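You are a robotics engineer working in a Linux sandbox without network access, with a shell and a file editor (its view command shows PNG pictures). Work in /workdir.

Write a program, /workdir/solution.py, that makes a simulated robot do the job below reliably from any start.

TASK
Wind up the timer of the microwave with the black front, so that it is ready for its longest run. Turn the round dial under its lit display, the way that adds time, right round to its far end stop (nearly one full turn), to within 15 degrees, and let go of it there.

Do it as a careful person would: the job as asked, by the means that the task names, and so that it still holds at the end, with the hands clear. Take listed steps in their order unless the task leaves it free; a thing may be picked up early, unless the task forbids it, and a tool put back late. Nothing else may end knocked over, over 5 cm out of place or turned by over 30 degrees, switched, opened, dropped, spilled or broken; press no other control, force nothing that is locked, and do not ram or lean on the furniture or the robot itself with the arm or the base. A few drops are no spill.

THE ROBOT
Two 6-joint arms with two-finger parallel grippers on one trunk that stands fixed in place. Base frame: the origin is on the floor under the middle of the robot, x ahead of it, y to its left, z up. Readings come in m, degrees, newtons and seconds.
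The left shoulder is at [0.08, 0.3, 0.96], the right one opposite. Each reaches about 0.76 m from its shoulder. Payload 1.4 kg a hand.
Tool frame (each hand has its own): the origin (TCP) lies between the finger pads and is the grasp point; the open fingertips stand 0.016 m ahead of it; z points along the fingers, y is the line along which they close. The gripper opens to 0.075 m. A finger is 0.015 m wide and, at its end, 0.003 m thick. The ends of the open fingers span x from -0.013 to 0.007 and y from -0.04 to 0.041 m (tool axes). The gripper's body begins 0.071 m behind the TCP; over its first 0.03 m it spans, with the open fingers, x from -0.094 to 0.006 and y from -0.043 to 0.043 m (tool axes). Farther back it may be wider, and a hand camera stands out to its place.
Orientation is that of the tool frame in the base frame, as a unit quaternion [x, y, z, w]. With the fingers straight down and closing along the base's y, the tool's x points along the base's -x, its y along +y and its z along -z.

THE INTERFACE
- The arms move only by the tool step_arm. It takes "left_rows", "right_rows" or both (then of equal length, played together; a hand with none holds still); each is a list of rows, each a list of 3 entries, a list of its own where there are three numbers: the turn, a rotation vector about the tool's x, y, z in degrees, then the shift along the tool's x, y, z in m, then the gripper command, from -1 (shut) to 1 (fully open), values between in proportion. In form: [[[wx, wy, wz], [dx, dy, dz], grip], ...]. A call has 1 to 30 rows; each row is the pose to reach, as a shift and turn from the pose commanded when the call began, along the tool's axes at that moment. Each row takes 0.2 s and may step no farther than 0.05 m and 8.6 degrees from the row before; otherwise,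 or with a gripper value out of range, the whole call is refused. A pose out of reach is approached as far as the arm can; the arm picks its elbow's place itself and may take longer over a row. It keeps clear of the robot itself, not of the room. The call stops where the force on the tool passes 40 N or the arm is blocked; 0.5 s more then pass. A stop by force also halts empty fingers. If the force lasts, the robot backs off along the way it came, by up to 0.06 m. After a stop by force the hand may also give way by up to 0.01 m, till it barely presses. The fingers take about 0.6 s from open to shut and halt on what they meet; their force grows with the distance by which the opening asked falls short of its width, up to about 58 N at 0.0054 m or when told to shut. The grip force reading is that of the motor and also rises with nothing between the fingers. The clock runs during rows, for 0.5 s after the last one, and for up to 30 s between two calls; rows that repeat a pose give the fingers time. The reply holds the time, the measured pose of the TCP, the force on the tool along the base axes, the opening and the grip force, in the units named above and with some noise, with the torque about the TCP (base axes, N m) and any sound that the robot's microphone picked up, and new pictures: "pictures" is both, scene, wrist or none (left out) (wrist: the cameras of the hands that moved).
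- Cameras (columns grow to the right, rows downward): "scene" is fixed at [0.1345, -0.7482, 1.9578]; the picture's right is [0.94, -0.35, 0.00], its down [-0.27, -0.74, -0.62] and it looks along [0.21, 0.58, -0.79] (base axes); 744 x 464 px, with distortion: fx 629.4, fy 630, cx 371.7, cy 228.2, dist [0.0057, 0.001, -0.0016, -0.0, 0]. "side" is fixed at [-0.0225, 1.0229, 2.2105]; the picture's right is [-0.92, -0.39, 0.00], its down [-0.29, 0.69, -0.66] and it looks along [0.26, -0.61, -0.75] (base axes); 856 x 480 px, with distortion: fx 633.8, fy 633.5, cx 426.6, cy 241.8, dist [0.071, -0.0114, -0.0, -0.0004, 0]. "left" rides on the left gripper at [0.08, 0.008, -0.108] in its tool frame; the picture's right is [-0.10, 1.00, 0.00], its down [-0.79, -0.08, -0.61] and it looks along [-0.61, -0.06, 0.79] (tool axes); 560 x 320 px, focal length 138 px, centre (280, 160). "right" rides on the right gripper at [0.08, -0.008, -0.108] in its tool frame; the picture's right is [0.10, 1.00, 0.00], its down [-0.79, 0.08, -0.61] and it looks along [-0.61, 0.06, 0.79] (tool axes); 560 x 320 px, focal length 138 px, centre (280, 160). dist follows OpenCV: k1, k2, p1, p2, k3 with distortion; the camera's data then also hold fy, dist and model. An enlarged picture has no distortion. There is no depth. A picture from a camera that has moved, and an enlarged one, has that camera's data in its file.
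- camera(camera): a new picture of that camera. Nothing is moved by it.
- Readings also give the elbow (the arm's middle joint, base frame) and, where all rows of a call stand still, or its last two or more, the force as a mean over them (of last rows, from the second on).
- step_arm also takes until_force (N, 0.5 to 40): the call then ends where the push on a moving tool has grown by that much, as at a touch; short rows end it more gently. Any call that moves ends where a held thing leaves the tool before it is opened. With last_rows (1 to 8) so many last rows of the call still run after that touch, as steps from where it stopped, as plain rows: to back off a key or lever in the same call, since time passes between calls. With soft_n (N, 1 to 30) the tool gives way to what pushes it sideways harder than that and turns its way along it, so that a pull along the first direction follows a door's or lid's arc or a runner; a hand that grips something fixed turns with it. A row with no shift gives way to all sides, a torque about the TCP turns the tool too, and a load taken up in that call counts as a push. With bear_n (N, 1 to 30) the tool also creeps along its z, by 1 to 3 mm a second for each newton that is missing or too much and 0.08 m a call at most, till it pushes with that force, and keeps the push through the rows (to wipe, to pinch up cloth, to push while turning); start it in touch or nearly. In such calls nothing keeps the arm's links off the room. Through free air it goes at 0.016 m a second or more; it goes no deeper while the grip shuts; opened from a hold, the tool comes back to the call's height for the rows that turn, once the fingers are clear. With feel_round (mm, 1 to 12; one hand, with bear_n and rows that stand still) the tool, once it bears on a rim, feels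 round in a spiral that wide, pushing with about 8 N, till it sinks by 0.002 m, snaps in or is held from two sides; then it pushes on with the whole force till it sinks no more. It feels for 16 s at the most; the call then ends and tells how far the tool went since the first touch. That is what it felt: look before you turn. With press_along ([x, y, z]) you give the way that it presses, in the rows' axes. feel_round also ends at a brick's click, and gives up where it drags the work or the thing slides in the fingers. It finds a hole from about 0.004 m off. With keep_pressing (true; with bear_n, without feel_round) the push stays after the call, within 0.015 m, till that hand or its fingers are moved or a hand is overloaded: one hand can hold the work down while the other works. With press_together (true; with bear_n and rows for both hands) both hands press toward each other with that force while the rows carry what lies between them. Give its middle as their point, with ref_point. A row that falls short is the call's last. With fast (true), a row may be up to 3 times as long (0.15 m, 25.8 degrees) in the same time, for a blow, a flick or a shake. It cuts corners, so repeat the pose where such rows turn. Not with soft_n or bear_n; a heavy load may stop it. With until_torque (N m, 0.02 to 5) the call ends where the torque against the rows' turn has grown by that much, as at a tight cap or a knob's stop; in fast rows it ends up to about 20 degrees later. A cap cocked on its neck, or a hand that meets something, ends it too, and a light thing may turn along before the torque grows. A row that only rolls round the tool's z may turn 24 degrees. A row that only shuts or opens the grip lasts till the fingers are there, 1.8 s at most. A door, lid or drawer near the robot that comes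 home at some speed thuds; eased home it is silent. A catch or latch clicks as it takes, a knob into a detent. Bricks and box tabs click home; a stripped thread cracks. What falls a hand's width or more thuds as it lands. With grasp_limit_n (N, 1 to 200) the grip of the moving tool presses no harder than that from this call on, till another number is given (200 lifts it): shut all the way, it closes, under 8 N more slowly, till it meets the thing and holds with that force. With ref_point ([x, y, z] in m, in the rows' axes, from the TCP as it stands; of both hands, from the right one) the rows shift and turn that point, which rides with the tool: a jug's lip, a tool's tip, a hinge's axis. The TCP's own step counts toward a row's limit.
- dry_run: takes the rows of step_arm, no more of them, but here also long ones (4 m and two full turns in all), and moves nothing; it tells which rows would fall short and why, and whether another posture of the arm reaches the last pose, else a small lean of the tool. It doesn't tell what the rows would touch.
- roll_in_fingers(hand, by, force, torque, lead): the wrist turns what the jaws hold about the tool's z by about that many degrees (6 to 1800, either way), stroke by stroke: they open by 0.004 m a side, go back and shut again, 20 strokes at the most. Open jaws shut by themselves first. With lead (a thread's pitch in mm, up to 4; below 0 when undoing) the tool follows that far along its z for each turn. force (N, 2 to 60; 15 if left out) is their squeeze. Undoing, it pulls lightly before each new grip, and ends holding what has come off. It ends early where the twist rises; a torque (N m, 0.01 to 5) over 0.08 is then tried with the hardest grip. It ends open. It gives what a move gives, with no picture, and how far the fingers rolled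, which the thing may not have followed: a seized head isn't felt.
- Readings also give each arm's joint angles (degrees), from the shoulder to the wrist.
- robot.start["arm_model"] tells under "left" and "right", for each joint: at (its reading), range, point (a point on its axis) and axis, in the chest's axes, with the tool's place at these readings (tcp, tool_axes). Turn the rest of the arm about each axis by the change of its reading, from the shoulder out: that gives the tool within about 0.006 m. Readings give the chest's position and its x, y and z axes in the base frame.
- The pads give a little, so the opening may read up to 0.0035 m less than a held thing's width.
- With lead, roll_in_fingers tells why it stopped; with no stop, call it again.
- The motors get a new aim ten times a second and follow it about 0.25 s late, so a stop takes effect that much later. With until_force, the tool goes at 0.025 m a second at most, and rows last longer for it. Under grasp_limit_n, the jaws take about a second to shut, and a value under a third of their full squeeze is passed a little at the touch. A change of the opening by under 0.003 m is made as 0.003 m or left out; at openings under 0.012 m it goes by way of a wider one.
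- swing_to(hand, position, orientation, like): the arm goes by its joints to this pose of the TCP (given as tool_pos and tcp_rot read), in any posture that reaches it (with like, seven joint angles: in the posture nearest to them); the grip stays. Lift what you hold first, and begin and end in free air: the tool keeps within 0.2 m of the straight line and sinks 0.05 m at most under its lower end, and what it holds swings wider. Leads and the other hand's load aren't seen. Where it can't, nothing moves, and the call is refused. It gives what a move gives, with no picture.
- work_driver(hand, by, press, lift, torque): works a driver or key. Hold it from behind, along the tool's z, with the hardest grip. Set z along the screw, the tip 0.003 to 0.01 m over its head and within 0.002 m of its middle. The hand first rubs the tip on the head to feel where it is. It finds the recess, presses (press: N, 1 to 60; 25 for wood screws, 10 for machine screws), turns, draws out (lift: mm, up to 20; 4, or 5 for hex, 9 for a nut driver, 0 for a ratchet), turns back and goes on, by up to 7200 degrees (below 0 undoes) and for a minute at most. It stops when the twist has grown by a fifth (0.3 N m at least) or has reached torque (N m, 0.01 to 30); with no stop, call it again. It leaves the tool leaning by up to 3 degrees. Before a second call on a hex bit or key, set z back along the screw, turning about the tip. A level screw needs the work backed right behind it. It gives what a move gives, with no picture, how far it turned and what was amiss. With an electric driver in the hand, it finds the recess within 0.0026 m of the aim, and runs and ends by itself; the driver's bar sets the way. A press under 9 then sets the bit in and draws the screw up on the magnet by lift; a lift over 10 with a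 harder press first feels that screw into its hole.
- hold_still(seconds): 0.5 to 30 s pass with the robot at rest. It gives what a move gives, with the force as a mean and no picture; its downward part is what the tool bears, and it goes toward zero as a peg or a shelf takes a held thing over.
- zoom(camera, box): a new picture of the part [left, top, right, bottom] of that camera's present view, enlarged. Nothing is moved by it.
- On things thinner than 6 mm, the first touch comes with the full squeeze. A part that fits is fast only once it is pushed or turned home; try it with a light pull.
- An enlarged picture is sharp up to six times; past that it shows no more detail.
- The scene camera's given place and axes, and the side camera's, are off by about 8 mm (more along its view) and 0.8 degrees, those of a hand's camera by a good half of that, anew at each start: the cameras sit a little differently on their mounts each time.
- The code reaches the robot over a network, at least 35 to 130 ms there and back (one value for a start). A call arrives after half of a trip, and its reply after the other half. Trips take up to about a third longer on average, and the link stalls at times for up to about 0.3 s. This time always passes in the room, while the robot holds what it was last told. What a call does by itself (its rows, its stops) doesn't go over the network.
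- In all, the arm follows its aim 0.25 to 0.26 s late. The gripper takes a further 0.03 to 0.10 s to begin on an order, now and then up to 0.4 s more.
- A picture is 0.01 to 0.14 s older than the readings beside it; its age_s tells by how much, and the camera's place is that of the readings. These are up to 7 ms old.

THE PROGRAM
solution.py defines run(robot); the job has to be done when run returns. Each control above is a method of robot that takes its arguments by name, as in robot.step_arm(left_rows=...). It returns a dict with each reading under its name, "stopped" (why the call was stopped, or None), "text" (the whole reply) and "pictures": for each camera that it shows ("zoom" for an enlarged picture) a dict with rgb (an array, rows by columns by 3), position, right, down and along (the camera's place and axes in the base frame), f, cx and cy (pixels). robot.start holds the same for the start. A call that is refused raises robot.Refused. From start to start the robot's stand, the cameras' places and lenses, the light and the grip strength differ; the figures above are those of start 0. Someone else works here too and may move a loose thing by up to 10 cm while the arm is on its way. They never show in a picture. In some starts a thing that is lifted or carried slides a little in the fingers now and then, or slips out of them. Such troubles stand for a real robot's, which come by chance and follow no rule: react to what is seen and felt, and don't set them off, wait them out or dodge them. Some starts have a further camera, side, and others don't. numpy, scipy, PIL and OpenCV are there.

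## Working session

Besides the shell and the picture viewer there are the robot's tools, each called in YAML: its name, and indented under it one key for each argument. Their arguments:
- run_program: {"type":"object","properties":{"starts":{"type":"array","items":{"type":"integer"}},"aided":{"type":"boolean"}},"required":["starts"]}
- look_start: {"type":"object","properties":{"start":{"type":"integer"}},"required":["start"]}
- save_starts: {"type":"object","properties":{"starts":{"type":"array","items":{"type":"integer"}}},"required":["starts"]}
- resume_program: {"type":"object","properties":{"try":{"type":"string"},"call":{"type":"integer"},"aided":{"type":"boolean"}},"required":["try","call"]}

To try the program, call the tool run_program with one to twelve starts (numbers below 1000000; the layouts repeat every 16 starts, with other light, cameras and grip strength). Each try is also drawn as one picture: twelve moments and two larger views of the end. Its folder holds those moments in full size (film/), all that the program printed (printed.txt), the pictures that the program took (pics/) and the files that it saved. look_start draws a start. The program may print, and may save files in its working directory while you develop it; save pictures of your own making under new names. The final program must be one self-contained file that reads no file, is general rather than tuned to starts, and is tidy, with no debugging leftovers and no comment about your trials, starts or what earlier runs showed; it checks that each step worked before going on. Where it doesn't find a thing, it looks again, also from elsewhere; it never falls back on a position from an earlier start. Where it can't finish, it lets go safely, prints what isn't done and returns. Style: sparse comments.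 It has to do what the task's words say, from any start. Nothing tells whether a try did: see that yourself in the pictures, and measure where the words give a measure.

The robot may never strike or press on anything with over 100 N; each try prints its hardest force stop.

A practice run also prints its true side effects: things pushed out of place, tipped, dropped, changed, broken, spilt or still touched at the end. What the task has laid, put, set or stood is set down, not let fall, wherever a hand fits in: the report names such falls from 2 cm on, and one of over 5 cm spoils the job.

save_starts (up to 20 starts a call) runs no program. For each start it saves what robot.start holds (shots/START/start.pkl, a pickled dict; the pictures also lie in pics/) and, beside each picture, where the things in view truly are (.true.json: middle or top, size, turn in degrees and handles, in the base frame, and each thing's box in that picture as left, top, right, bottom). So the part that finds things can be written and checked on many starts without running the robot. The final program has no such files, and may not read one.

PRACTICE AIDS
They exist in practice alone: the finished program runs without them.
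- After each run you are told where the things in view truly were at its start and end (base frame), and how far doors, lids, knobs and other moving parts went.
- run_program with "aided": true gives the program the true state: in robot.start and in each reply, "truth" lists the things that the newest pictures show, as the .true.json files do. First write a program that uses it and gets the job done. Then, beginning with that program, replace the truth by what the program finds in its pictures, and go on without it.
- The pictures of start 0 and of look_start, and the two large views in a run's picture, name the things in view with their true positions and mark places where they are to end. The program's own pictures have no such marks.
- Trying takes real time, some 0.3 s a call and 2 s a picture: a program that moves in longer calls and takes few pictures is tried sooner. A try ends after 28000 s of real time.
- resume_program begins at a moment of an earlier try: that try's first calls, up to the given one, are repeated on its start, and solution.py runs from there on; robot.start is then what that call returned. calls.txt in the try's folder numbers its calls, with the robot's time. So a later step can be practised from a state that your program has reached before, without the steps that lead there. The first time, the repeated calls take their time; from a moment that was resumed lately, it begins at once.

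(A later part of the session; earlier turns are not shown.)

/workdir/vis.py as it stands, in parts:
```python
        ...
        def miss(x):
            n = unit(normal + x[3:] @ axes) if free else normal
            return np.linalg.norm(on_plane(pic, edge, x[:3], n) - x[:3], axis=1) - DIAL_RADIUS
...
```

View /workdir/s.png

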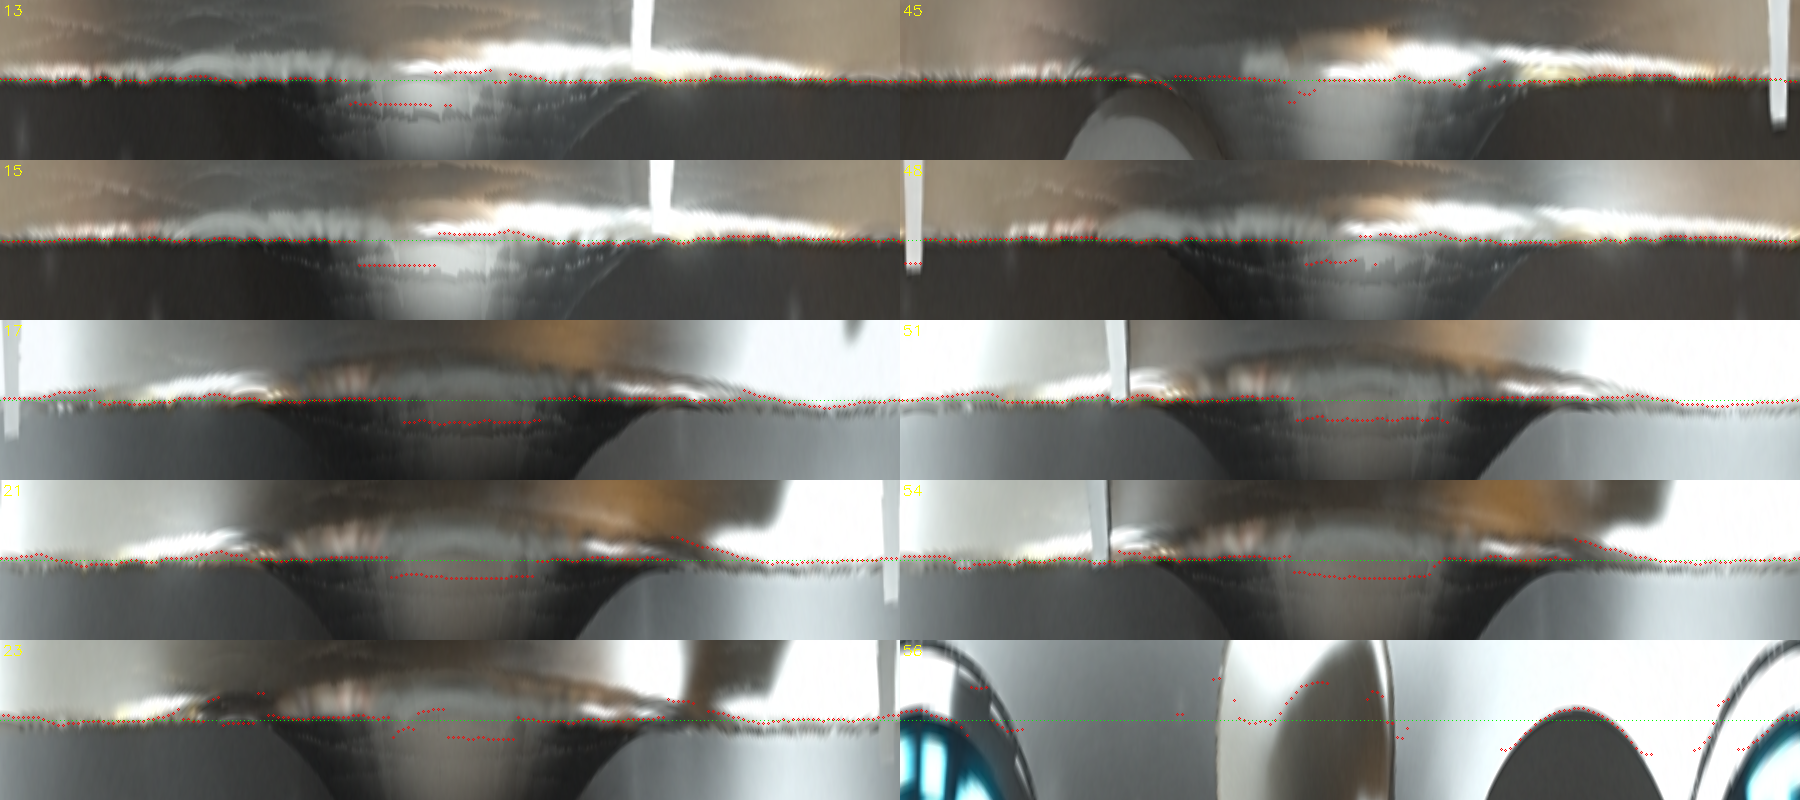

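```bash
cd /workdir; cat > dev.py <<'E'
"""Wind the microwave's time dial clockwise to its end stop.

The lit display tells where the dial is. The arm's readings are too coarse to grip by, so the
hand camera, calibrated on the fingertips, guides each grip and reads the dial's pointer after
each stroke.
"""
import cv2
import numpy as np
from scipy import ndimage
from scipy.optimize import least_squares
from scipy.spatial.transform import Rotation

np.set_printoptions(suppress=True)  # DEV
def log(*a): print(*a, file=open("dev.txt", "a"))  # DEV
AHEAD = np.array([1.0, 0.0, 0.0])
UP = np.array([0.0, 0.0, 1.0])

# The microwave's panel (m, degrees).
FACE_RADIUS = 0.0198
DIAL_HEIGHT = 0.019
DIAL_WIDTH = 0.042
DIAL_BELOW_DISPLAY = 0.091
DIGITS_HIGH, DIGITS_WIDE = 0.0061, 0.0182  # standard deviations of the lit area
NEARLY_A_TURN = 316

# The gripper, in its tool frame (m).
TIP_CORNER = np.array([0.0055, 0.0, 0.016])
TIP_THICKNESS = 0.003
WRIST_OFFSET = 0.044
GRIP_POINT = np.array([-0.002, 0.0, 0.005])  # where the middle of the dial's face is held

OPEN, SHUT = 1.0, -1.0
GRIP_FORCE = 25
STOP_TORQUES = (0.3, 0.4, 0.5, 0.6)  # the next is tried after a stroke that gained nothing
NEAR_GAP, CLEAR_GAP, FAR_GAP = 0.03, 0.05, 0.14
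ROLL_FROM, ROLL_TO = 5.0, 97.0  # keeps the hand from sweeping low beside the microwave
MAX_STROKES = 14


class Unfinished(Exception):
    pass


# Geometry

def unit(v):
    return v / np.linalg.norm(v, axis=-1, keepdims=True)


def wrapped(degrees):
    return (degrees + 180) % 360 - 180


def panel_axes(normal):
    """Right and up on the panel, for a normal that points into it."""
    right = unit(np.cross(normal, UP))
    return np.array([right, np.cross(right, normal)])


def spokes(normal, degrees):
    """Directions on the panel, clockwise from twelve o'clock."""
    angles = np.radians(degrees)
    return np.column_stack([np.sin(angles), np.cos(angles)]) @ panel_axes(normal)


def facing(normal, roll=0.0, dip=0.0):
    """Tool orientation along the normal; at roll 0 the hand camera is underneath."""
    right, up = panel_axes(normal)
    level = Rotation.from_matrix(np.column_stack([-up, -right, normal]))
    return level * Rotation.from_euler("YZ", [dip, roll], degrees=True)


def camera_axes(pic):
    return np.array([pic["right"], pic["down"], pic["along"]])


def project(pic, points):
    local = (points - pic["position"]) @ camera_axes(pic).T
    flat = local[..., :2] / np.maximum(local[..., 2:], 1e-3)
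    return pic["f"] * flat + [pic["cx"] - 0.5, pic["cy"] - 0.5]


def rays(pic, pixels):
    flat = (np.asarray(pixels, float) - [pic["cx"] - 0.5, pic["cy"] - 0.5]) / pic["f"]
    return unit(flat @ camera_axes(pic)[:2] + pic["along"])


def on_plane(pic, directions, point, normal):
    reach = (point - pic["position"]) @ normal / (directions @ normal)
    return pic["position"] + directions * reach[..., None]


# Seeing

def grey(pic, blur):
    return ndimage.gaussian_filter(pic["rgb"].astype(np.float32).mean(2), blur)


def cyan(pic, blur):
    rgb = pic["rgb"].astype(np.float32)
    return ndimage.gaussian_filter(np.maximum(rgb[..., 1:].min(2) - 1.15 * rgb[..., 0], 0), blur)


def sample(pic, image, points):
    pixels = project(pic, points).astype(np.float32)
    return cv2.remap(image, pixels, None, cv2.INTER_LINEAR, borderMode=cv2.BORDER_REPLICATE)


def zoom(robot, camera, pixel, half_height):
    height, width = robot.start["pictures"][camera]["rgb"].shape[:2]
    size = np.array([width, height])
    half = size * np.clip(half_height / height, 1 / 12, 1 / 3)
    middle = np.clip(pixel, half, size - half)
    box = np.round(np.r_[middle - half, middle + half]).astype(int).tolist()
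    return robot.zoom(camera=camera, box=box)["pictures"]["zoom"]


def glows(pic):
    glow = cyan(pic, 2.0)
    peaks = np.argwhere((glow == ndimage.maximum_filter(glow, 61)) & (glow > 3))
    return [peak[::-1] for peak in sorted(peaks, key=lambda peak: -glow[tuple(peak)])[:3]]


def display_in(pic):
    """Middle of the lit digits, placed in depth by their size, or None."""
    glow = cyan(pic, 1.5)
    glow -= np.median(glow)
    if glow.max() < 12:
        return None
    strong = glow > 0.25 * glow.max()
    labels, count = ndimage.label(ndimage.maximum_filter(strong, 21))
    labels *= strong
    best = 1 + np.argmax(ndimage.sum(glow, labels, range(1, count + 1)))
    hull = cv2.convexHull(np.argwhere(labels == best)[:, ::-1].astype(np.int32))
    window = cv2.fillConvexPoly(np.zeros(glow.shape, np.uint8), hull, 1) > 0
    image = grey(pic, 0.6)
    dark, bright = np.percentile(image[window], [20, 97])
    lit = np.argwhere(window & (image > dark + 0.6 * (bright - dark)))[:, ::-1]
    if len(lit) < 100 or bright - dark < 50:
        return None
    directions = rays(pic, lit)
    if (directions @ AHEAD).min() < 0.1:
        return None
    points = on_plane(pic, directions, pic["position"] + AHEAD, AHEAD)
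    _, high, wide = np.sqrt(abs(np.linalg.eigvalsh(np.cov(points.T))))
    scales = high / DIGITS_HIGH, wide / DIGITS_WIDE
    log("   display", round(glow.max()), len(lit), round(scales[0] / scales[1], 3))  # DEV
    if min(scales) < 0.8 * max(scales):
        return None
    return pic["position"] + (points.mean(0) - pic["position"]) / max(scales)


def dial_under_display(robot, camera):
    """Rough place of the dial's face from one camera, or None."""
    for pixel in glows(robot.camera(camera=camera)["pictures"][camera]):
        display = display_in(zoom(robot, camera, pixel, 54))
        if display is not None:
            log("coarse", camera, np.round((display - DIAL_BELOW_DISPLAY * UP - DIAL_HEIGHT * AHEAD) * 1000))  # DEV
            return display - DIAL_BELOW_DISPLAY * UP - DIAL_HEIGHT * AHEAD
    return None


def bright_disc(pic, guess, normal):
    """Middle of the most disc-like bright thing of about the dial's size near the guess."""
    step = 0.0006
    span = np.arange(-0.055, 0.055, step)
    grid = guess + np.stack(np.meshgrid(span, span), -1) @ panel_axes(normal)
    flat = np.log(sample(pic, grey(pic, 1.0), grid) + 20)
    slope_y, slope_x = np.gradient(ndimage.gaussian_filter(flat, 1.3))
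    slope = np.hypot(slope_x, slope_y) + 0.03
    y, x = np.mgrid[-46:47, -46:47]
    radius = np.hypot(x, y) + 1e-6
    found = []
    for scale in np.arange(0.8, 1.25, 0.03):
        ring = np.exp(-0.5 * ((radius - scale * FACE_RADIUS / step) / 1.2) ** 2)
        ring /= -ring.sum() * radius
        score = (cv2.filter2D(slope_x / slope, -1, ring * x)
                 + cv2.filter2D(slope_y / slope, -1, ring * y))
        point = grid[np.unravel_index(score.argmax(), score.shape)]
        found.append((score.max(), pic["position"] + (point - pic["position"]) / scale))
    return max(found, key=lambda item: item[0])[1]


def rim_rays(pic, face, normal, directions, band):
    """Rays to the outermost clear fall in brightness near the expected rim."""
    radii = FACE_RADIUS + np.arange(-band, band, 0.0001)
    grid = face + spokes(normal, directions)[:, None] * radii[:, None]
    polar = np.sqrt(sample(pic, grey(pic, 0.7), grid))
    fall = -ndimage.gaussian_filter(polar, (1, 2), order=(0, 1), mode="nearest")
    steepest = fall.max(1)
    peaks = (fall == ndimage.maximum_filter1d(fall, 5, 1)) & (fall >= 0.5 * steepest[:, None])
    outermost = (peaks * np.arange(len(radii))).argmax(1)
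    clear = np.flatnonzero(steepest > 0.04)
    return unit(grid[clear, outermost[clear]] - pic["position"])


def fit_rim(pic, face, normal, tilt):
    """Middle and axis of a circle fitted to the dial's rim, or None; tilt frees the axis."""
    axes = panel_axes(normal)
    # On the camera's side the dial's shiny flank blurs the rim.
    directions = np.degrees(np.arctan2(*axes @ (pic["position"] - face))) + np.arange(32, 329, 2)

    def circle(x):
        return x[:3], unit(normal + x[3:] @ axes) if tilt else normal

    def misses_mm(x, edge):
        middle, axis = circle(x)
        radii = np.linalg.norm(on_plane(pic, edge, middle, axis) - middle, axis=1)
        return 1000 * (radii - FACE_RADIUS)

    x = np.r_[face, 0, 0] if tilt else face
    for band in (0.003, 0.0015):
        edge = rim_rays(pic, *circle(x), directions, band)
        if len(edge) < 0.5 * len(directions):
            return None
        x = least_squares(misses_mm, x, args=(edge,), loss="cauchy", f_scale=0.3, x_scale="jac").x
    share = np.count_nonzero(abs(misses_mm(x, edge)) < 0.6) / len(directions)
    log("   rim", round(share, 2), np.round(x[:3] * 1000, 1), np.round(np.degrees(circle(x)[1][1:]), 1) if tilt else "")  # DEV
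    return circle(x) if share > 0.65 and np.linalg.norm(x[3:]) < 0.3 else None


def pointer_in(pic, face, normal):
    """Angle of the raised white mark, clockwise from twelve o'clock, or None."""
    degrees = np.arange(360)
    radii = np.linspace(0.009, 0.016, 15)
    line = face - 0.002 * normal + spokes(normal, degrees)[:, None] * radii[:, None]
    across = spokes(normal, degrees + 90)[:, None]
    image = grey(pic, 1.0)
    left, *middle, right = (sample(pic, image, line + mm / 1000 * across).mean(1)
                            for mm in (-2.5, -0.8, 0, 0.8, 2.5))
    ridge = np.mean(middle, 0) - np.maximum(left, right)
    ridge = ndimage.gaussian_filter1d(ridge, 1.5, mode="wrap")
    angle = int(ridge.argmax())
    rival = np.roll(ridge, -angle)[20:-20].max()
    log("   pointer", angle, round(ridge[angle], 1), round(rival, 1))  # DEV
    return angle if ridge[angle] > max(20, 3 * rival) else None


def finger_peaks(dark):
    """Top points of the large dark shapes that rise from the picture's lower edge."""
    solid = cv2.morphologyEx(dark.astype(np.uint8), cv2.MORPH_OPEN, np.ones((5, 5), np.uint8))
    _, labels, stats, _ = cv2.connectedComponentsWithStats(solid)
    peaks = []
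    for label in np.unique(labels[-1][labels[-1] > 0]):
        top = stats[label, cv2.CC_STAT_TOP]
        if stats[label, cv2.CC_STAT_AREA] > 2000 and top > 0:
            peaks.append([np.nonzero(labels[top:top + 4] == label)[1].mean(), top])
    return sorted(peaks)


def camera_shift(pic, tips):
    """How far the hand camera sits from its given place, by the two fingertips, or None."""
    image = grey(pic, 1.0)
    shifts = []
    for level in np.geomspace(*(1 + np.percentile(image, [3, 80])), 24):
        peaks = finger_peaks(image < level)
        if len(peaks) != 2:
            continue
        across = np.array([np.eye(3) - np.outer(ray, ray) for ray in rays(pic, peaks)])
        wanted = np.einsum("nij,nj->ni", across, tips - pic["position"]).ravel()
        shift, miss, *_ = np.linalg.lstsq(across.reshape(6, 3), wanted, rcond=None)
        if np.sqrt(miss.sum()) < 0.0015 and np.linalg.norm(shift) < 0.03:
            shifts.append(shift)
    groups = [[b for b in shifts if np.linalg.norm(a - b) < 0.0008] for a in shifts]
    agreeing = max(groups, key=len, default=[])
    if agreeing: log("   shift(cam axes)", np.round(camera_axes(pic) @ np.mean(agreeing, 0) * 1000, 1), len(agreeing), len(shifts))  # DEV
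    return np.mean(agreeing, 0) if len(agreeing) >= 4 else None


# Moving

class Arm:
    def __init__(self, robot, side):
        self.robot, self.side = robot, side
        self.readings = robot.start
        self.grip = OPEN
        self.raised = False
        self.aim = position, rotation = self.pose()
        self.shoulder = np.add(robot.start["chest position"],
                               robot.start["arm_model"][side]["point"][0])
        self.lens = robot.start["pictures"][side]
        self.mount = rotation.inv().apply(
            np.vstack([self.lens["position"] - position, camera_axes(self.lens)]))
        self.mount_shift = np.zeros(3)

    def read(self, name):
        return np.array(self.readings[f"{self.side}_{name}"])

    def pose(self):
        return self.read("tool_pos"), Rotation.from_quat(self.read("tcp_rot"))

    def step(self, position, rotation, pace=0.03, turn_pace=8.0, **options):
        """Go straight to a pose; returns why the arm stopped early, if it did."""
        back = self.aim[1].inv()
        shift = back.apply(position - self.aim[0])
        turn = (back * rotation).as_rotvec(degrees=True)
        length = max(np.linalg.norm(shift) / pace, np.linalg.norm(turn) / turn_pace)
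        count = min(30, 1 + int(length))
        rows = [[(turn * part).tolist(), (shift * part).tolist(), self.grip]
                for part in np.arange(1, count + 1) / count]
        self.readings = self.robot.step_arm(**{f"{self.side}_rows": rows}, **options)
        stopped = self.readings["stopped"]
        log("     t", self.readings["time_s"], "p", np.round(self.pose()[0] * 1000, 1), "lag", np.round((self.pose()[0] - position) * 1000, 1), "j6", self.read("joint angles")[6], "F", self.read("ft_force"), "M", self.read("moment"), "w", self.read("width"), self.read("grip_force"), (stopped or "")[:60], *[l for l in self.readings["text"].split("\n") if "heard" in l])  # DEV
        # Where the arm stops or falls short, the robot takes the pose reached as its new aim.
        now, turned = self.pose()
        fell_short = (np.linalg.norm(position - now) > 0.022
                      or (rotation * turned.inv()).magnitude() > np.radians(5))
        self.aim = (now, turned) if stopped or fell_short else (position, rotation)
        if fell_short and not stopped: log("FELL SHORT")  # DEV
        return stopped

    def move(self, position, rotation, **options):
        stopped = self.step(position, rotation, **options)
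        if stopped:
            raise Unfinished(f"the arm did not get through ({stopped})")

    def settle(self, position, rotation, nudges):
        """Nudge the soft arm until its readings show the pose; False if it meets something."""
        for _ in range(nudges):
            now, turned = self.pose()
            turn = rotation * turned.inv()
            if turn.magnitude() < np.radians(1.5):
                if np.linalg.norm(position - now) < 0.002:
                    break
                turn = Rotation.identity()
            if self.step(self.aim[0] + 0.85 * (position - now), turn * self.aim[1], pace=0.006):
                return False
        return True

    def set_grip(self, grip):
        self.grip = grip
        self.step(*self.aim, grasp_limit_n=GRIP_FORCE)
        return float(self.read("width"))

    def to_lookout(self, dip):
        """Hold the hand high and close to the robot, facing the space between the arms."""
        if not self.raised:
            position, rotation = self.pose()
            self.move(position - 0.01 * AHEAD + 0.07 * UP, rotation)
            self.move(position + 0.22 * UP, facing(AHEAD, dip=45))
            self.raised = True
        heading = unit(np.array([1.0, -0.45 * np.sign(self.shoulder[1]), 0.0]))
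        self.move(self.shoulder + 0.38 * heading + 0.35 * UP, facing(heading, dip=dip))

    def look(self, point, radius):
        """Enlarged hand picture of what lies within the radius of a point."""
        position, rotation = self.pose()
        offset, right, down, along = rotation.apply(self.mount)
        shift = rotation.apply(self.mount_shift)
        eye = position + offset + shift
        view = dict(self.lens, position=eye, right=right, down=down, along=along)
        half_height = view["f"] * radius / ((point - eye) @ along)
        pic = zoom(self.robot, self.side, project(view, point), half_height)
        return dict(pic, position=pic["position"] + shift)

    def calibrate_camera(self):
        for dip in (24, 31, 17, 8, -10):
            self.to_lookout(dip)
            position, rotation = self.pose()
            half = np.array([0, (self.read("width") + TIP_THICKNESS) / 2, 0])
            tips = position + rotation.apply([TIP_CORNER - half, TIP_CORNER + half])
            shift = camera_shift(self.look(tips.mean(0), 0.036), tips)
            if shift is not None:
                self.mount_shift += rotation.inv().apply(shift)
                return
            log("RETRY tips")  # DEV
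        raise Unfinished("the hand camera does not show the fingertips")


class Winder:
    def __init__(self, robot):
        self.robot = robot
        self.arms = {side: Arm(robot, side) for side in ("right", "left")}
        self.arm = None
        self.face = None
        self.axis = AHEAD
        self.drift = np.zeros(3)
        self.at_panel = False

    def hold_pose(self, roll, gap):
        rotation = facing(self.axis, roll)
        return self.face - gap * self.axis - rotation.apply(GRIP_POINT), rotation

    def way_to_dial(self):
        position, rotation = self.arm.pose()
        return self.face - position - rotation.apply(GRIP_POINT)

    def stroke_end(self):
        position, rotation = self.arm.aim
        roll = Rotation.from_euler("z", ROLL_TO - ROLL_FROM, degrees=True)
        return position + self.drift, rotation * roll

    def see(self, radius=0.04, tilt=False):
        """Renew the dial's place from the hand camera; gives the picture, or None."""
        pic = self.arm.look(self.face, radius)
        for guess in (bright_disc(pic, self.face, self.axis), self.face):
            dial = fit_rim(pic, guess, self.axis, tilt)
            if dial is not None:
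                self.face, self.axis = dial
                log("   way in tool", np.round(self.arm.pose()[1].inv().apply(self.way_to_dial()) * 1000, 1))  # DEV
                return pic
        log("RETRY see")  # DEV
        return None

    def locate(self):
        for camera in ("scene", "side"):
            if camera in self.robot.start["pictures"]:
                face = dial_under_display(self.robot, camera)
                if face is not None:
                    return face
        for arm in self.arms.values():
            for dip in (30, 12):
                arm.to_lookout(dip)
                face = dial_under_display(self.robot, arm.side)
                if face is not None:
                    return face
        raise Unfinished("no camera shows the lit display")

    def approach(self):
        rough = self.locate()
        arm = self.arm = self.arms["left" if rough[1] > WRIST_OFFSET else "right"]
        arm.calibrate_camera()
        closer = dial_under_display(self.robot, arm.side)
        if closer is not None and np.linalg.norm(closer - rough) > 0.1:
            log("RETRY disagreement")  # DEV
            rough = closer
        for back, rise, roll in ((0, 0.03, ROLL_TO), (0.03, 0.07, 70), (0.03, 0.12, 20)):
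            arm.move(rough - (FAR_GAP + back) * AHEAD + rise * UP, facing(AHEAD, roll))
            self.face = dial_under_display(self.robot, arm.side)
            if self.face is not None and self.see(radius=0.05):
                return
        raise Unfinished("the hand camera does not show the dial under the display")

    def square_up(self):
        """Measure the dial's axis from views on two sides."""
        self.at_panel = True
        axes = []
        for roll, gap in ((ROLL_TO, 0.08), (50, 0.06), (75, 0.06), (30, 0.08)):
            self.arm.move(*self.hold_pose(roll, gap))
            if self.see(tilt=True):
                axes.append(self.axis)
            if len(axes) == 2:
                self.axis = unit(sum(axes))
                return
        raise Unfinished("the dial's rim is not clear enough to aim at")

    def line_up(self):
        self.arm.move(*self.hold_pose(ROLL_FROM, CLEAR_GAP))
        gap = NEAR_GAP
        for tolerance in np.linspace(0.004, 0.008, 6):
            self.arm.settle(*self.hold_pose(ROLL_FROM, gap), nudges=4)
            if not self.see():
                gap += 0.012
            elif np.linalg.norm(self.way_to_dial() - gap * self.axis) < tolerance:
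                return
        raise Unfinished("the hand could not be lined up with the dial")

    def rehearse(self):
        """Make one stroke in the air, to learn how the hand strays from the axis as it rolls."""
        self.line_up()
        before = self.way_to_dial()
        self.arm.move(*self.stroke_end(), turn_pace=5.0)
        if self.see():
            self.drift = self.way_to_dial() - before
        log("drift", np.round(self.drift * 1000, 1))  # DEV

    def read_pointer(self):
        for roll, gap in ((ROLL_TO, CLEAR_GAP), (104, 0.035), (75, 0.07), (ROLL_TO, 0.1)):
            self.arm.move(*self.hold_pose(roll, gap))
            pic = self.see()
            angle = pointer_in(pic, self.face, self.axis) if pic else None
            if angle is not None:
                return angle
            log("RETRY pointer")  # DEV
        raise Unfinished("the dial's pointer cannot be read")

    def stroke(self, torque):
        """Grip, turn and let go; gives how far the hand rolled and whether the torque ended it."""
        arm = self.arm
        rolled, stopped = 0.0, None
        self.line_up()
        arrived = arm.settle(*self.hold_pose(ROLL_FROM, 0), nudges=2)
        if arrived and abs(arm.set_grip(SHUT) - DIAL_WIDTH) < 0.008:
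            before = arm.pose()[1]
            stopped = arm.step(*self.stroke_end(), turn_pace=3.2, until_torque=torque)
            rolled = (before.inv() * arm.pose()[1]).as_rotvec(degrees=True)[2]
            keep = self.face; log("   in grip:"); self.see(); self.face = keep  # DEV
        else: log("RETRY grip")  # DEV
        self.let_go(CLEAR_GAP)
        return rolled, "torque" in (stopped or "")

    def let_go(self, gap):
        """Open the fingers and draw straight back to that gap from the dial."""
        arm = self.arm
        for _ in range(3):
            if arm.grip == OPEN and arm.read("width") > DIAL_WIDTH + 0.015:
                break
            arm.set_grip(OPEN)
        back = gap - self.way_to_dial() @ self.axis
        if back > 0:
            arm.move(arm.aim[0] - back * self.axis, arm.aim[1], pace=0.012)

    def wind(self):
        """Turn until the dial resists near a full turn; gives its angle from the zero mark."""
        pointer = self.read_pointer()
        wound = pointer if abs(wrapped(pointer)) > 15 else 0
        idle = 0
        for _ in range(MAX_STROKES):
            rolled, resisted = self.stroke(STOP_TORQUES[idle])
            gained = wrapped(self.read_pointer() - pointer)
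            pointer += gained
            wound += gained
            log("STROKE rolled", round(rolled), resisted, "gained", gained, "wound", wound)  # DEV
            if wound >= NEARLY_A_TURN and (resisted or rolled > gained + 20):
                return wound
            idle = 0 if gained > 10 else idle + 1
            if idle == len(STOP_TORQUES):
                break
        raise Unfinished(f"the dial stands at {wound} degrees and its end stop was not felt")

    def withdraw(self):
        if self.at_panel:
            self.let_go(FAR_GAP)


def run(robot):
    winder = Winder(robot)
    try:
        winder.approach()
        winder.square_up()
        winder.rehearse()
        print(f"The timer is wound to its end stop, {winder.wind()} degrees round.")
    except (Unfinished, robot.Refused) as trouble:
        print(f"Not done: the timer is not wound to its end stop, because {trouble}.")
    try:
        winder.withdraw()
    except (Unfinished, robot.Refused) as trouble:
        print(f"Not done: the hand is not fully clear of the microwave, because {trouble}.")
E
cp dev.py solution.py; cat > summ.sh <<'E'
for d in runs/$1*; do echo "== $d $(cat $d/printed.txt | tail -1)"; grep -E "coarse|shift|drift|STROKE|RETRY|FELL|pointer" $d/dev.txt | sed 's/  */ /g; s/STROKE rolled/S/; s/(cam axes)//' | tr '\n' ';'; echo; done
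E
```

```text
(no output)
```

run_program:
  starts: [6,3,0,9]

```text
start 6: the program ran to its end; ended at 119 s after 85 calls; force stops 0; side effects: none; picture: runs/006_start6/film.png
truly, at the start (base frame, m): microwave time dial middle [0.713, -0.008, 1.057], turned to 0.0 degrees (shut 0.0, open 330.0); soup cup middle [0.6, -0.18, 0.938], turned -107.0 degrees; ladle middle [0.59, -0.4, 0.943], turned -90.0 degrees; top wrap drawer middle [0.674, -0.375, 0.736], slid to 0.0 (shut 0.0, open 0.4); soup kettle heat dial middle [0.728, -0.38, 0.952], turned to 210.0 degrees (shut 210.0, open 0.0); soup cup middle [0.6, -0.6, 0.938], turned 99.0 degrees; microwave door middle [0.738, 0.236, 1.051], turned to 0.0 degrees (shut 0.0, open 100.0); catering can middle [0.678, 0.27, 0.592], turned -94.0 degrees; microwave start button middle [0.722, -0.03, 0.949], slid to -0.0 (shut 0.0, open 0.002); bun steamer power switch middle [0.719, 0.58, 0.975], turned to -18.0 degrees (shut -18.0, open 18.0); microwave stop button middle [0.722, 0.014, 0.949], slid to -0.0 (shut 0.0, open 0.002)
truly, at the end (base frame, m): microwave time dial middle [0.713, -0.008, 1.057], turned to 330.0 degrees (shut 0.0, open 330.0); microwave stop button middle [0.722, 0.014, 0.949], slid to -0.0 (shut 0.0, open 0.002); microwave start button middle [0.722, -0.03, 0.949], slid to -0.0 (shut 0.0, open 0.002); soup cup middle [0.6, -0.18, 0.938], turned -107.0 degrees; microwave door middle [0.738, 0.236, 1.051], turned to 0.0 degrees (shut 0.0, open 100.0); catering can middle [0.678, 0.27, 0.592], turned -94.0 degrees; soup kettle heat dial middle [0.728, -0.38, 0.952], turned to 210.0 degrees (shut 210.0, open 0.0); microwave turntable middle [0.918, 0.228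, 0.948], turned to 0.0 degrees (shut 0.0, open 90.0); bun steamer power switch middle [0.719, 0.58, 0.975], turned to -18.0 degrees (shut -18.0, open 18.0)
truly, parts that move: microwave time dial turns from 0 (shut) to 330 (open) degrees: 0 at the start, 0 to 330 on the way, 330 at the end; top wrap drawer slides from 0 (shut) to 400 (open) mm: 0 at the start, 0 to 0 on the way, 0 at the end; soup kettle heat dial turns from 210 (shut) to 0 (open) degrees: 210 at the start, 210 to 210 on the way, 210 at the end; microwave door turns from 0 (shut) to 100 (open) degrees: 0 at the start, 0 to 0 on the way, 0 at the end; microwave start button slides from 0 (shut) to 2 (open) mm: -0 at the start, -0 to -0 on the way, -0 at the end; bun steamer power switch turns from -18 (shut) to 18 (open) degrees: -18 at the start, -18 to -18 on the way, -18 at the end; microwave stop button slides from 0 (shut) to 2 (open) mm: -0 at the start, -0 to -0 on the way, -0 at the end; microwave turntable turns from 0 (shut) to 90 (open) degrees: 0 at the start, 0 to 0 on the way, 0 at the end
The timer is wound to its end stop, 329 degrees round.

start 3: the program ran to its end; ended at 123 s after 96 calls; force stops 0; side effects: none; picture: runs/006_start3/film.png
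truly, at the start (base frame, m): microwave time dial middle [0.663, 0.042, 1.057], turned to 0.0 degrees (shut 0.0, open 330.0); ladle middle [0.54, -0.35, 0.943], turned -90.0 degrees; soup cup middle [0.55, -0.13, 0.938], turned -107.0 degrees; top wrap drawer middle [0.624, -0.325, 0.736], slid to 0.0 (shut 0.0, open 0.4); soup kettle heat dial middle [0.678, -0.33, 0.952], turned to 210.0 degrees (shut 210.0, open 0.0); soup cup middle [0.55, -0.55, 0.938], turned 99.0 degrees; microwave door middle [0.688, 0.286, 1.051], turned to 0.0 degrees (shut 0.0, open 100.0); microwave stop button middle [0.672, 0.064, 0.949], slid to -0.0 (shut 0.0, open 0.002); catering can middle [0.628, 0.32, 0.592], turned -94.0 degrees; microwave start button middle [0.672, 0.02, 0.949], slid to -0.0 (shut 0.0, open 0.002); right can cupboard door middle [0.479, 0.126, 0.499], turned to 0.0 degrees (shut 0.0, open 100.0); bun steamer power switch middle [0.669, 0.63, 0.975], turned to -18.0 degrees (shut -18.0, open 18.0)
truly, at the end (base frame, m): microwave time dial middle [0.663, 0.042, 1.057], turned to 329.3 degrees (shut 0.0, open 330.0); microwave start button middle [0.672, 0.02, 0.949], slid to -0.0 (shut 0.0, open 0.002); microwave stop button middle [0.672, 0.064, 0.949], slid to -0.0 (shut 0.0, open 0.002); ladle middle [0.54, -0.35, 0.943], turned -90.0 degrees; soup cup middle [0.55, -0.13, 0.938], turned -107.0 degrees; top wrap drawer middle [0.624, -0.325, 0.736], slid to 0.0 (shut 0.0, open 0.4); soup kettle heat dial middle [0.678, -0.33, 0.952], turned to 210.0 degrees (shut 210.0, open 0.0); soup cup middle [0.55, -0.55, 0.938], turned 99.0 degrees; microwave door middle [0.688, 0.286, 1.051], turned to 0.0 degrees (shut 0.0, open 100.0); microwave turntable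 middle [0.868, 0.278, 0.948], turned to 0.0 degrees (shut 0.0, open 90.0)
truly, parts that move: microwave time dial turns from 0 (shut) to 330 (open) degrees: 0 at the start, 0 to 329.3 on the way, 329.3 at the end; top wrap drawer slides from 0 (shut) to 400 (open) mm: 0 at the start, 0 to 0 on the way, 0 at the end; soup kettle heat dial turns from 210 (shut) to 0 (open) degrees: 210 at the start, 210 to 210 on the way, 210 at the end; microwave door turns from 0 (shut) to 100 (open) degrees: 0 at the start, 0 to 0 on the way, 0 at the end; microwave stop button slides from 0 (shut) to 2 (open) mm: -0 at the start, -0 to -0 on the way, -0 at the end; microwave start button slides from 0 (shut) to 2 (open) mm: -0 at the start, -0 to -0 on the way, -0 at the end; right can cupboard door turns from 0 (shut) to 100 (open) degrees: 0 at the start, 0 to 0 on the way, 0 at the end; bun steamer power switch turns from -18 (shut) to 18 (open) degrees: -18 at the start, -18 to -18 on the way, -18 at the end
The timer is wound to its end stop, 329 degrees round.

start 0: the program ran to its end; ended at 118 s after 87 calls; force stops 0; side effects: none; picture: runs/006_start0/film.png
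truly, at the start (base frame, m): microwave time dial middle [0.613, -0.008, 1.057], turned to 0.0 degrees (shut 0.0, open 330.0); soup cup middle [0.5, -0.18, 0.938], turned -107.0 degrees; ladle middle [0.49, -0.4, 0.943], turned -90.0 degrees; top wrap drawer middle [0.574, -0.375, 0.736], slid to 0.0 (shut 0.0, open 0.4); soup kettle heat dial middle [0.628, -0.38, 0.952], turned to 210.0 degrees (shut 210.0, open 0.0); soup cup middle [0.5, -0.6, 0.938], turned 99.0 degrees; microwave door middle [0.638, 0.236, 1.051], turned to 0.0 degrees (shut 0.0, open 100.0); catering can middle [0.578, 0.27, 0.592], turned -94.0 degrees; microwave start button middle [0.622, -0.03, 0.949], slid to -0.0 (shut 0.0, open 0.002); bun steamer power switch middle [0.619, 0.58, 0.975], turned to -18.0 degrees (shut -18.0, open 18.0); microwave stop button middle [0.622, 0.014, 0.949], slid to -0.0 (shut 0.0, open 0.002)
truly, at the end (base frame, m): microwave time dial middle [0.613, -0.008, 1.057], turned to 330.0 degrees (shut 0.0, open 330.0); microwave start button middle [0.622, -0.03, 0.949], slid to -0.0 (shut 0.0, open 0.002); microwave stop button middle [0.622, 0.014, 0.949], slid to -0.0 (shut 0.0, open 0.002); soup cup middle [0.5, -0.18, 0.938], turned -107.0 degrees; microwave door middle [0.638, 0.236, 1.051], turned to 0.0 degrees (shut 0.0, open 100.0); catering can middle [0.578, 0.27, 0.592], turned -94.0 degrees; soup kettle heat dial middle [0.628, -0.38, 0.952], turned to 210.0 degrees (shut 210.0, open 0.0); bun steamer power switch middle [0.619, 0.58, 0.975], turned to -18.0 degrees (shut -18.0, open 18.0); microwave turntable middle [0.818, 0.228, 0.948], turned to 0.0 degrees (shut 0.0, open 90.0)
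truly, parts that move: microwave time dial turns from 0 (shut) to 330 (open) degrees: 0 at the start, 0 to 330 on the way, 330 at the end; top wrap drawer slides from 0 (shut) to 400 (open) mm: 0 at the start, 0 to 0 on the way, 0 at the end; soup kettle heat dial turns from 210 (shut) to 0 (open) degrees: 210 at the start, 210 to 210 on the way, 210 at the end; microwave door turns from 0 (shut) to 100 (open) degrees: 0 at the start, 0 to 0 on the way, 0 at the end; microwave start button slides from 0 (shut) to 2 (open) mm: -0 at the start, -0 to -0 on the way, -0 at the end; bun steamer power switch turns from -18 (shut) to 18 (open) degrees: -18 at the start, -18 to -18 on the way, -18 at the end; microwave stop button slides from 0 (shut) to 2 (open) mm: -0 at the start, -0 to -0 on the way, -0 at the end; microwave turntable turns from 0 (shut) to 90 (open) degrees: 0 at the start, 0 to 0 on the way, 0 at the end
The timer is wound to its end stop, 331 degrees round.

start 9: the program ran to its end; ended at 133 s after 101 calls; force stops 0; side effects: none; picture: runs/006_start9/film.png
truly, at the start (base frame, m): microwave time dial middle [0.713, -0.058, 1.057], turned to 0.0 degrees (shut 0.0, open 330.0); soup cup middle [0.6, -0.23, 0.938], turned -107.0 degrees; ladle middle [0.59, -0.45, 0.943], turned -90.0 degrees; top wrap drawer middle [0.674, -0.425, 0.736], slid to 0.0 (shut 0.0, open 0.4); soup kettle heat dial middle [0.728, -0.43, 0.952], turned to 210.0 degrees (shut 210.0, open 0.0); microwave door middle [0.738, 0.186, 1.051], turned to 0.0 degrees (shut 0.0, open 100.0); microwave start button middle [0.722, -0.08, 0.949], slid to -0.0 (shut 0.0, open 0.002); bun steamer power switch middle [0.719, 0.53, 0.975], turned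 to -18.0 degrees (shut -18.0, open 18.0); soup cup middle [0.6, -0.65, 0.938], turned 99.0 degrees; catering can middle [0.678, 0.22, 0.592], turned -94.0 degrees; microwave stop button middle [0.722, -0.036, 0.949], slid to -0.0 (shut 0.0, open 0.002); left can cupboard door middle [0.529, 0.474, 0.499], turned to 0.0 degrees (shut 0.0, open 100.0)
truly, at the end (base frame, m): microwave time dial middle [0.713, -0.058, 1.057], turned to 329.8 degrees (shut 0.0, open 330.0); microwave stop button middle [0.722, -0.036, 0.949], slid to -0.0 (shut 0.0, open 0.002); microwave start button middle [0.722, -0.08, 0.949], slid to -0.0 (shut 0.0, open 0.002); soup cup middle [0.6, -0.23, 0.938], turned -107.0 degrees; microwave door middle [0.738, 0.186, 1.051], turned to 0.0 degrees (shut 0.0, open 100.0); bun steamer power switch middle [0.719, 0.53, 0.975], turned to -18.0 degrees (shut -18.0, open 18.0); catering can middle [0.678, 0.22, 0.592], turned -94.0 degrees; soup kettle heat dial middle [0.728, -0.43, 0.952], turned to 210.0 degrees (shut 210.0, open 0.0); microwave turntable middle [0.918, 0.178, 0.948], turned to 0.0 degrees (shut 0.0, open 90.0); left can cupboard door middle [0.529, 0.474, 0.499], turned to 0.0 degrees (shut 0.0, open 100.0)
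truly, parts that move: microwave time dial turns from 0 (shut) to 330 (open) degrees: 0 at the start, 0 to 329.8 on the way, 329.8 at the end; top wrap drawer slides from 0 (shut) to 400 (open) mm: 0 at the start, 0 to 0 on the way, 0 at the end; soup kettle heat dial turns from 210 (shut) to 0 (open) degrees: 210 at the start, 210 to 210 on the way, 210 at the end; microwave door turns from 0 (shut) to 100 (open) degrees: 0 at the start, 0 to 0 on the way, 0 at the end; microwave start button slides from 0 (shut) to 2 (open) mm: -0 at the start, -0 to -0 on the way, -0 at the end; bun steamer power switch turns from -18 (shut) to 18 (open) degrees: -18 at the start, -18 to -18 on the way, -18 at the end; microwave stop button slides from 0 (shut) to 2 (open) mm: -0 at the start, -0 to -0 on the way, -0 at the end; left can cupboard door turns from 0 (shut) to 100 (open) degrees: 0 at the start, 0 to 0 on the way, 0 at the end
The timer is wound to its end stop, 329 degrees round.
```

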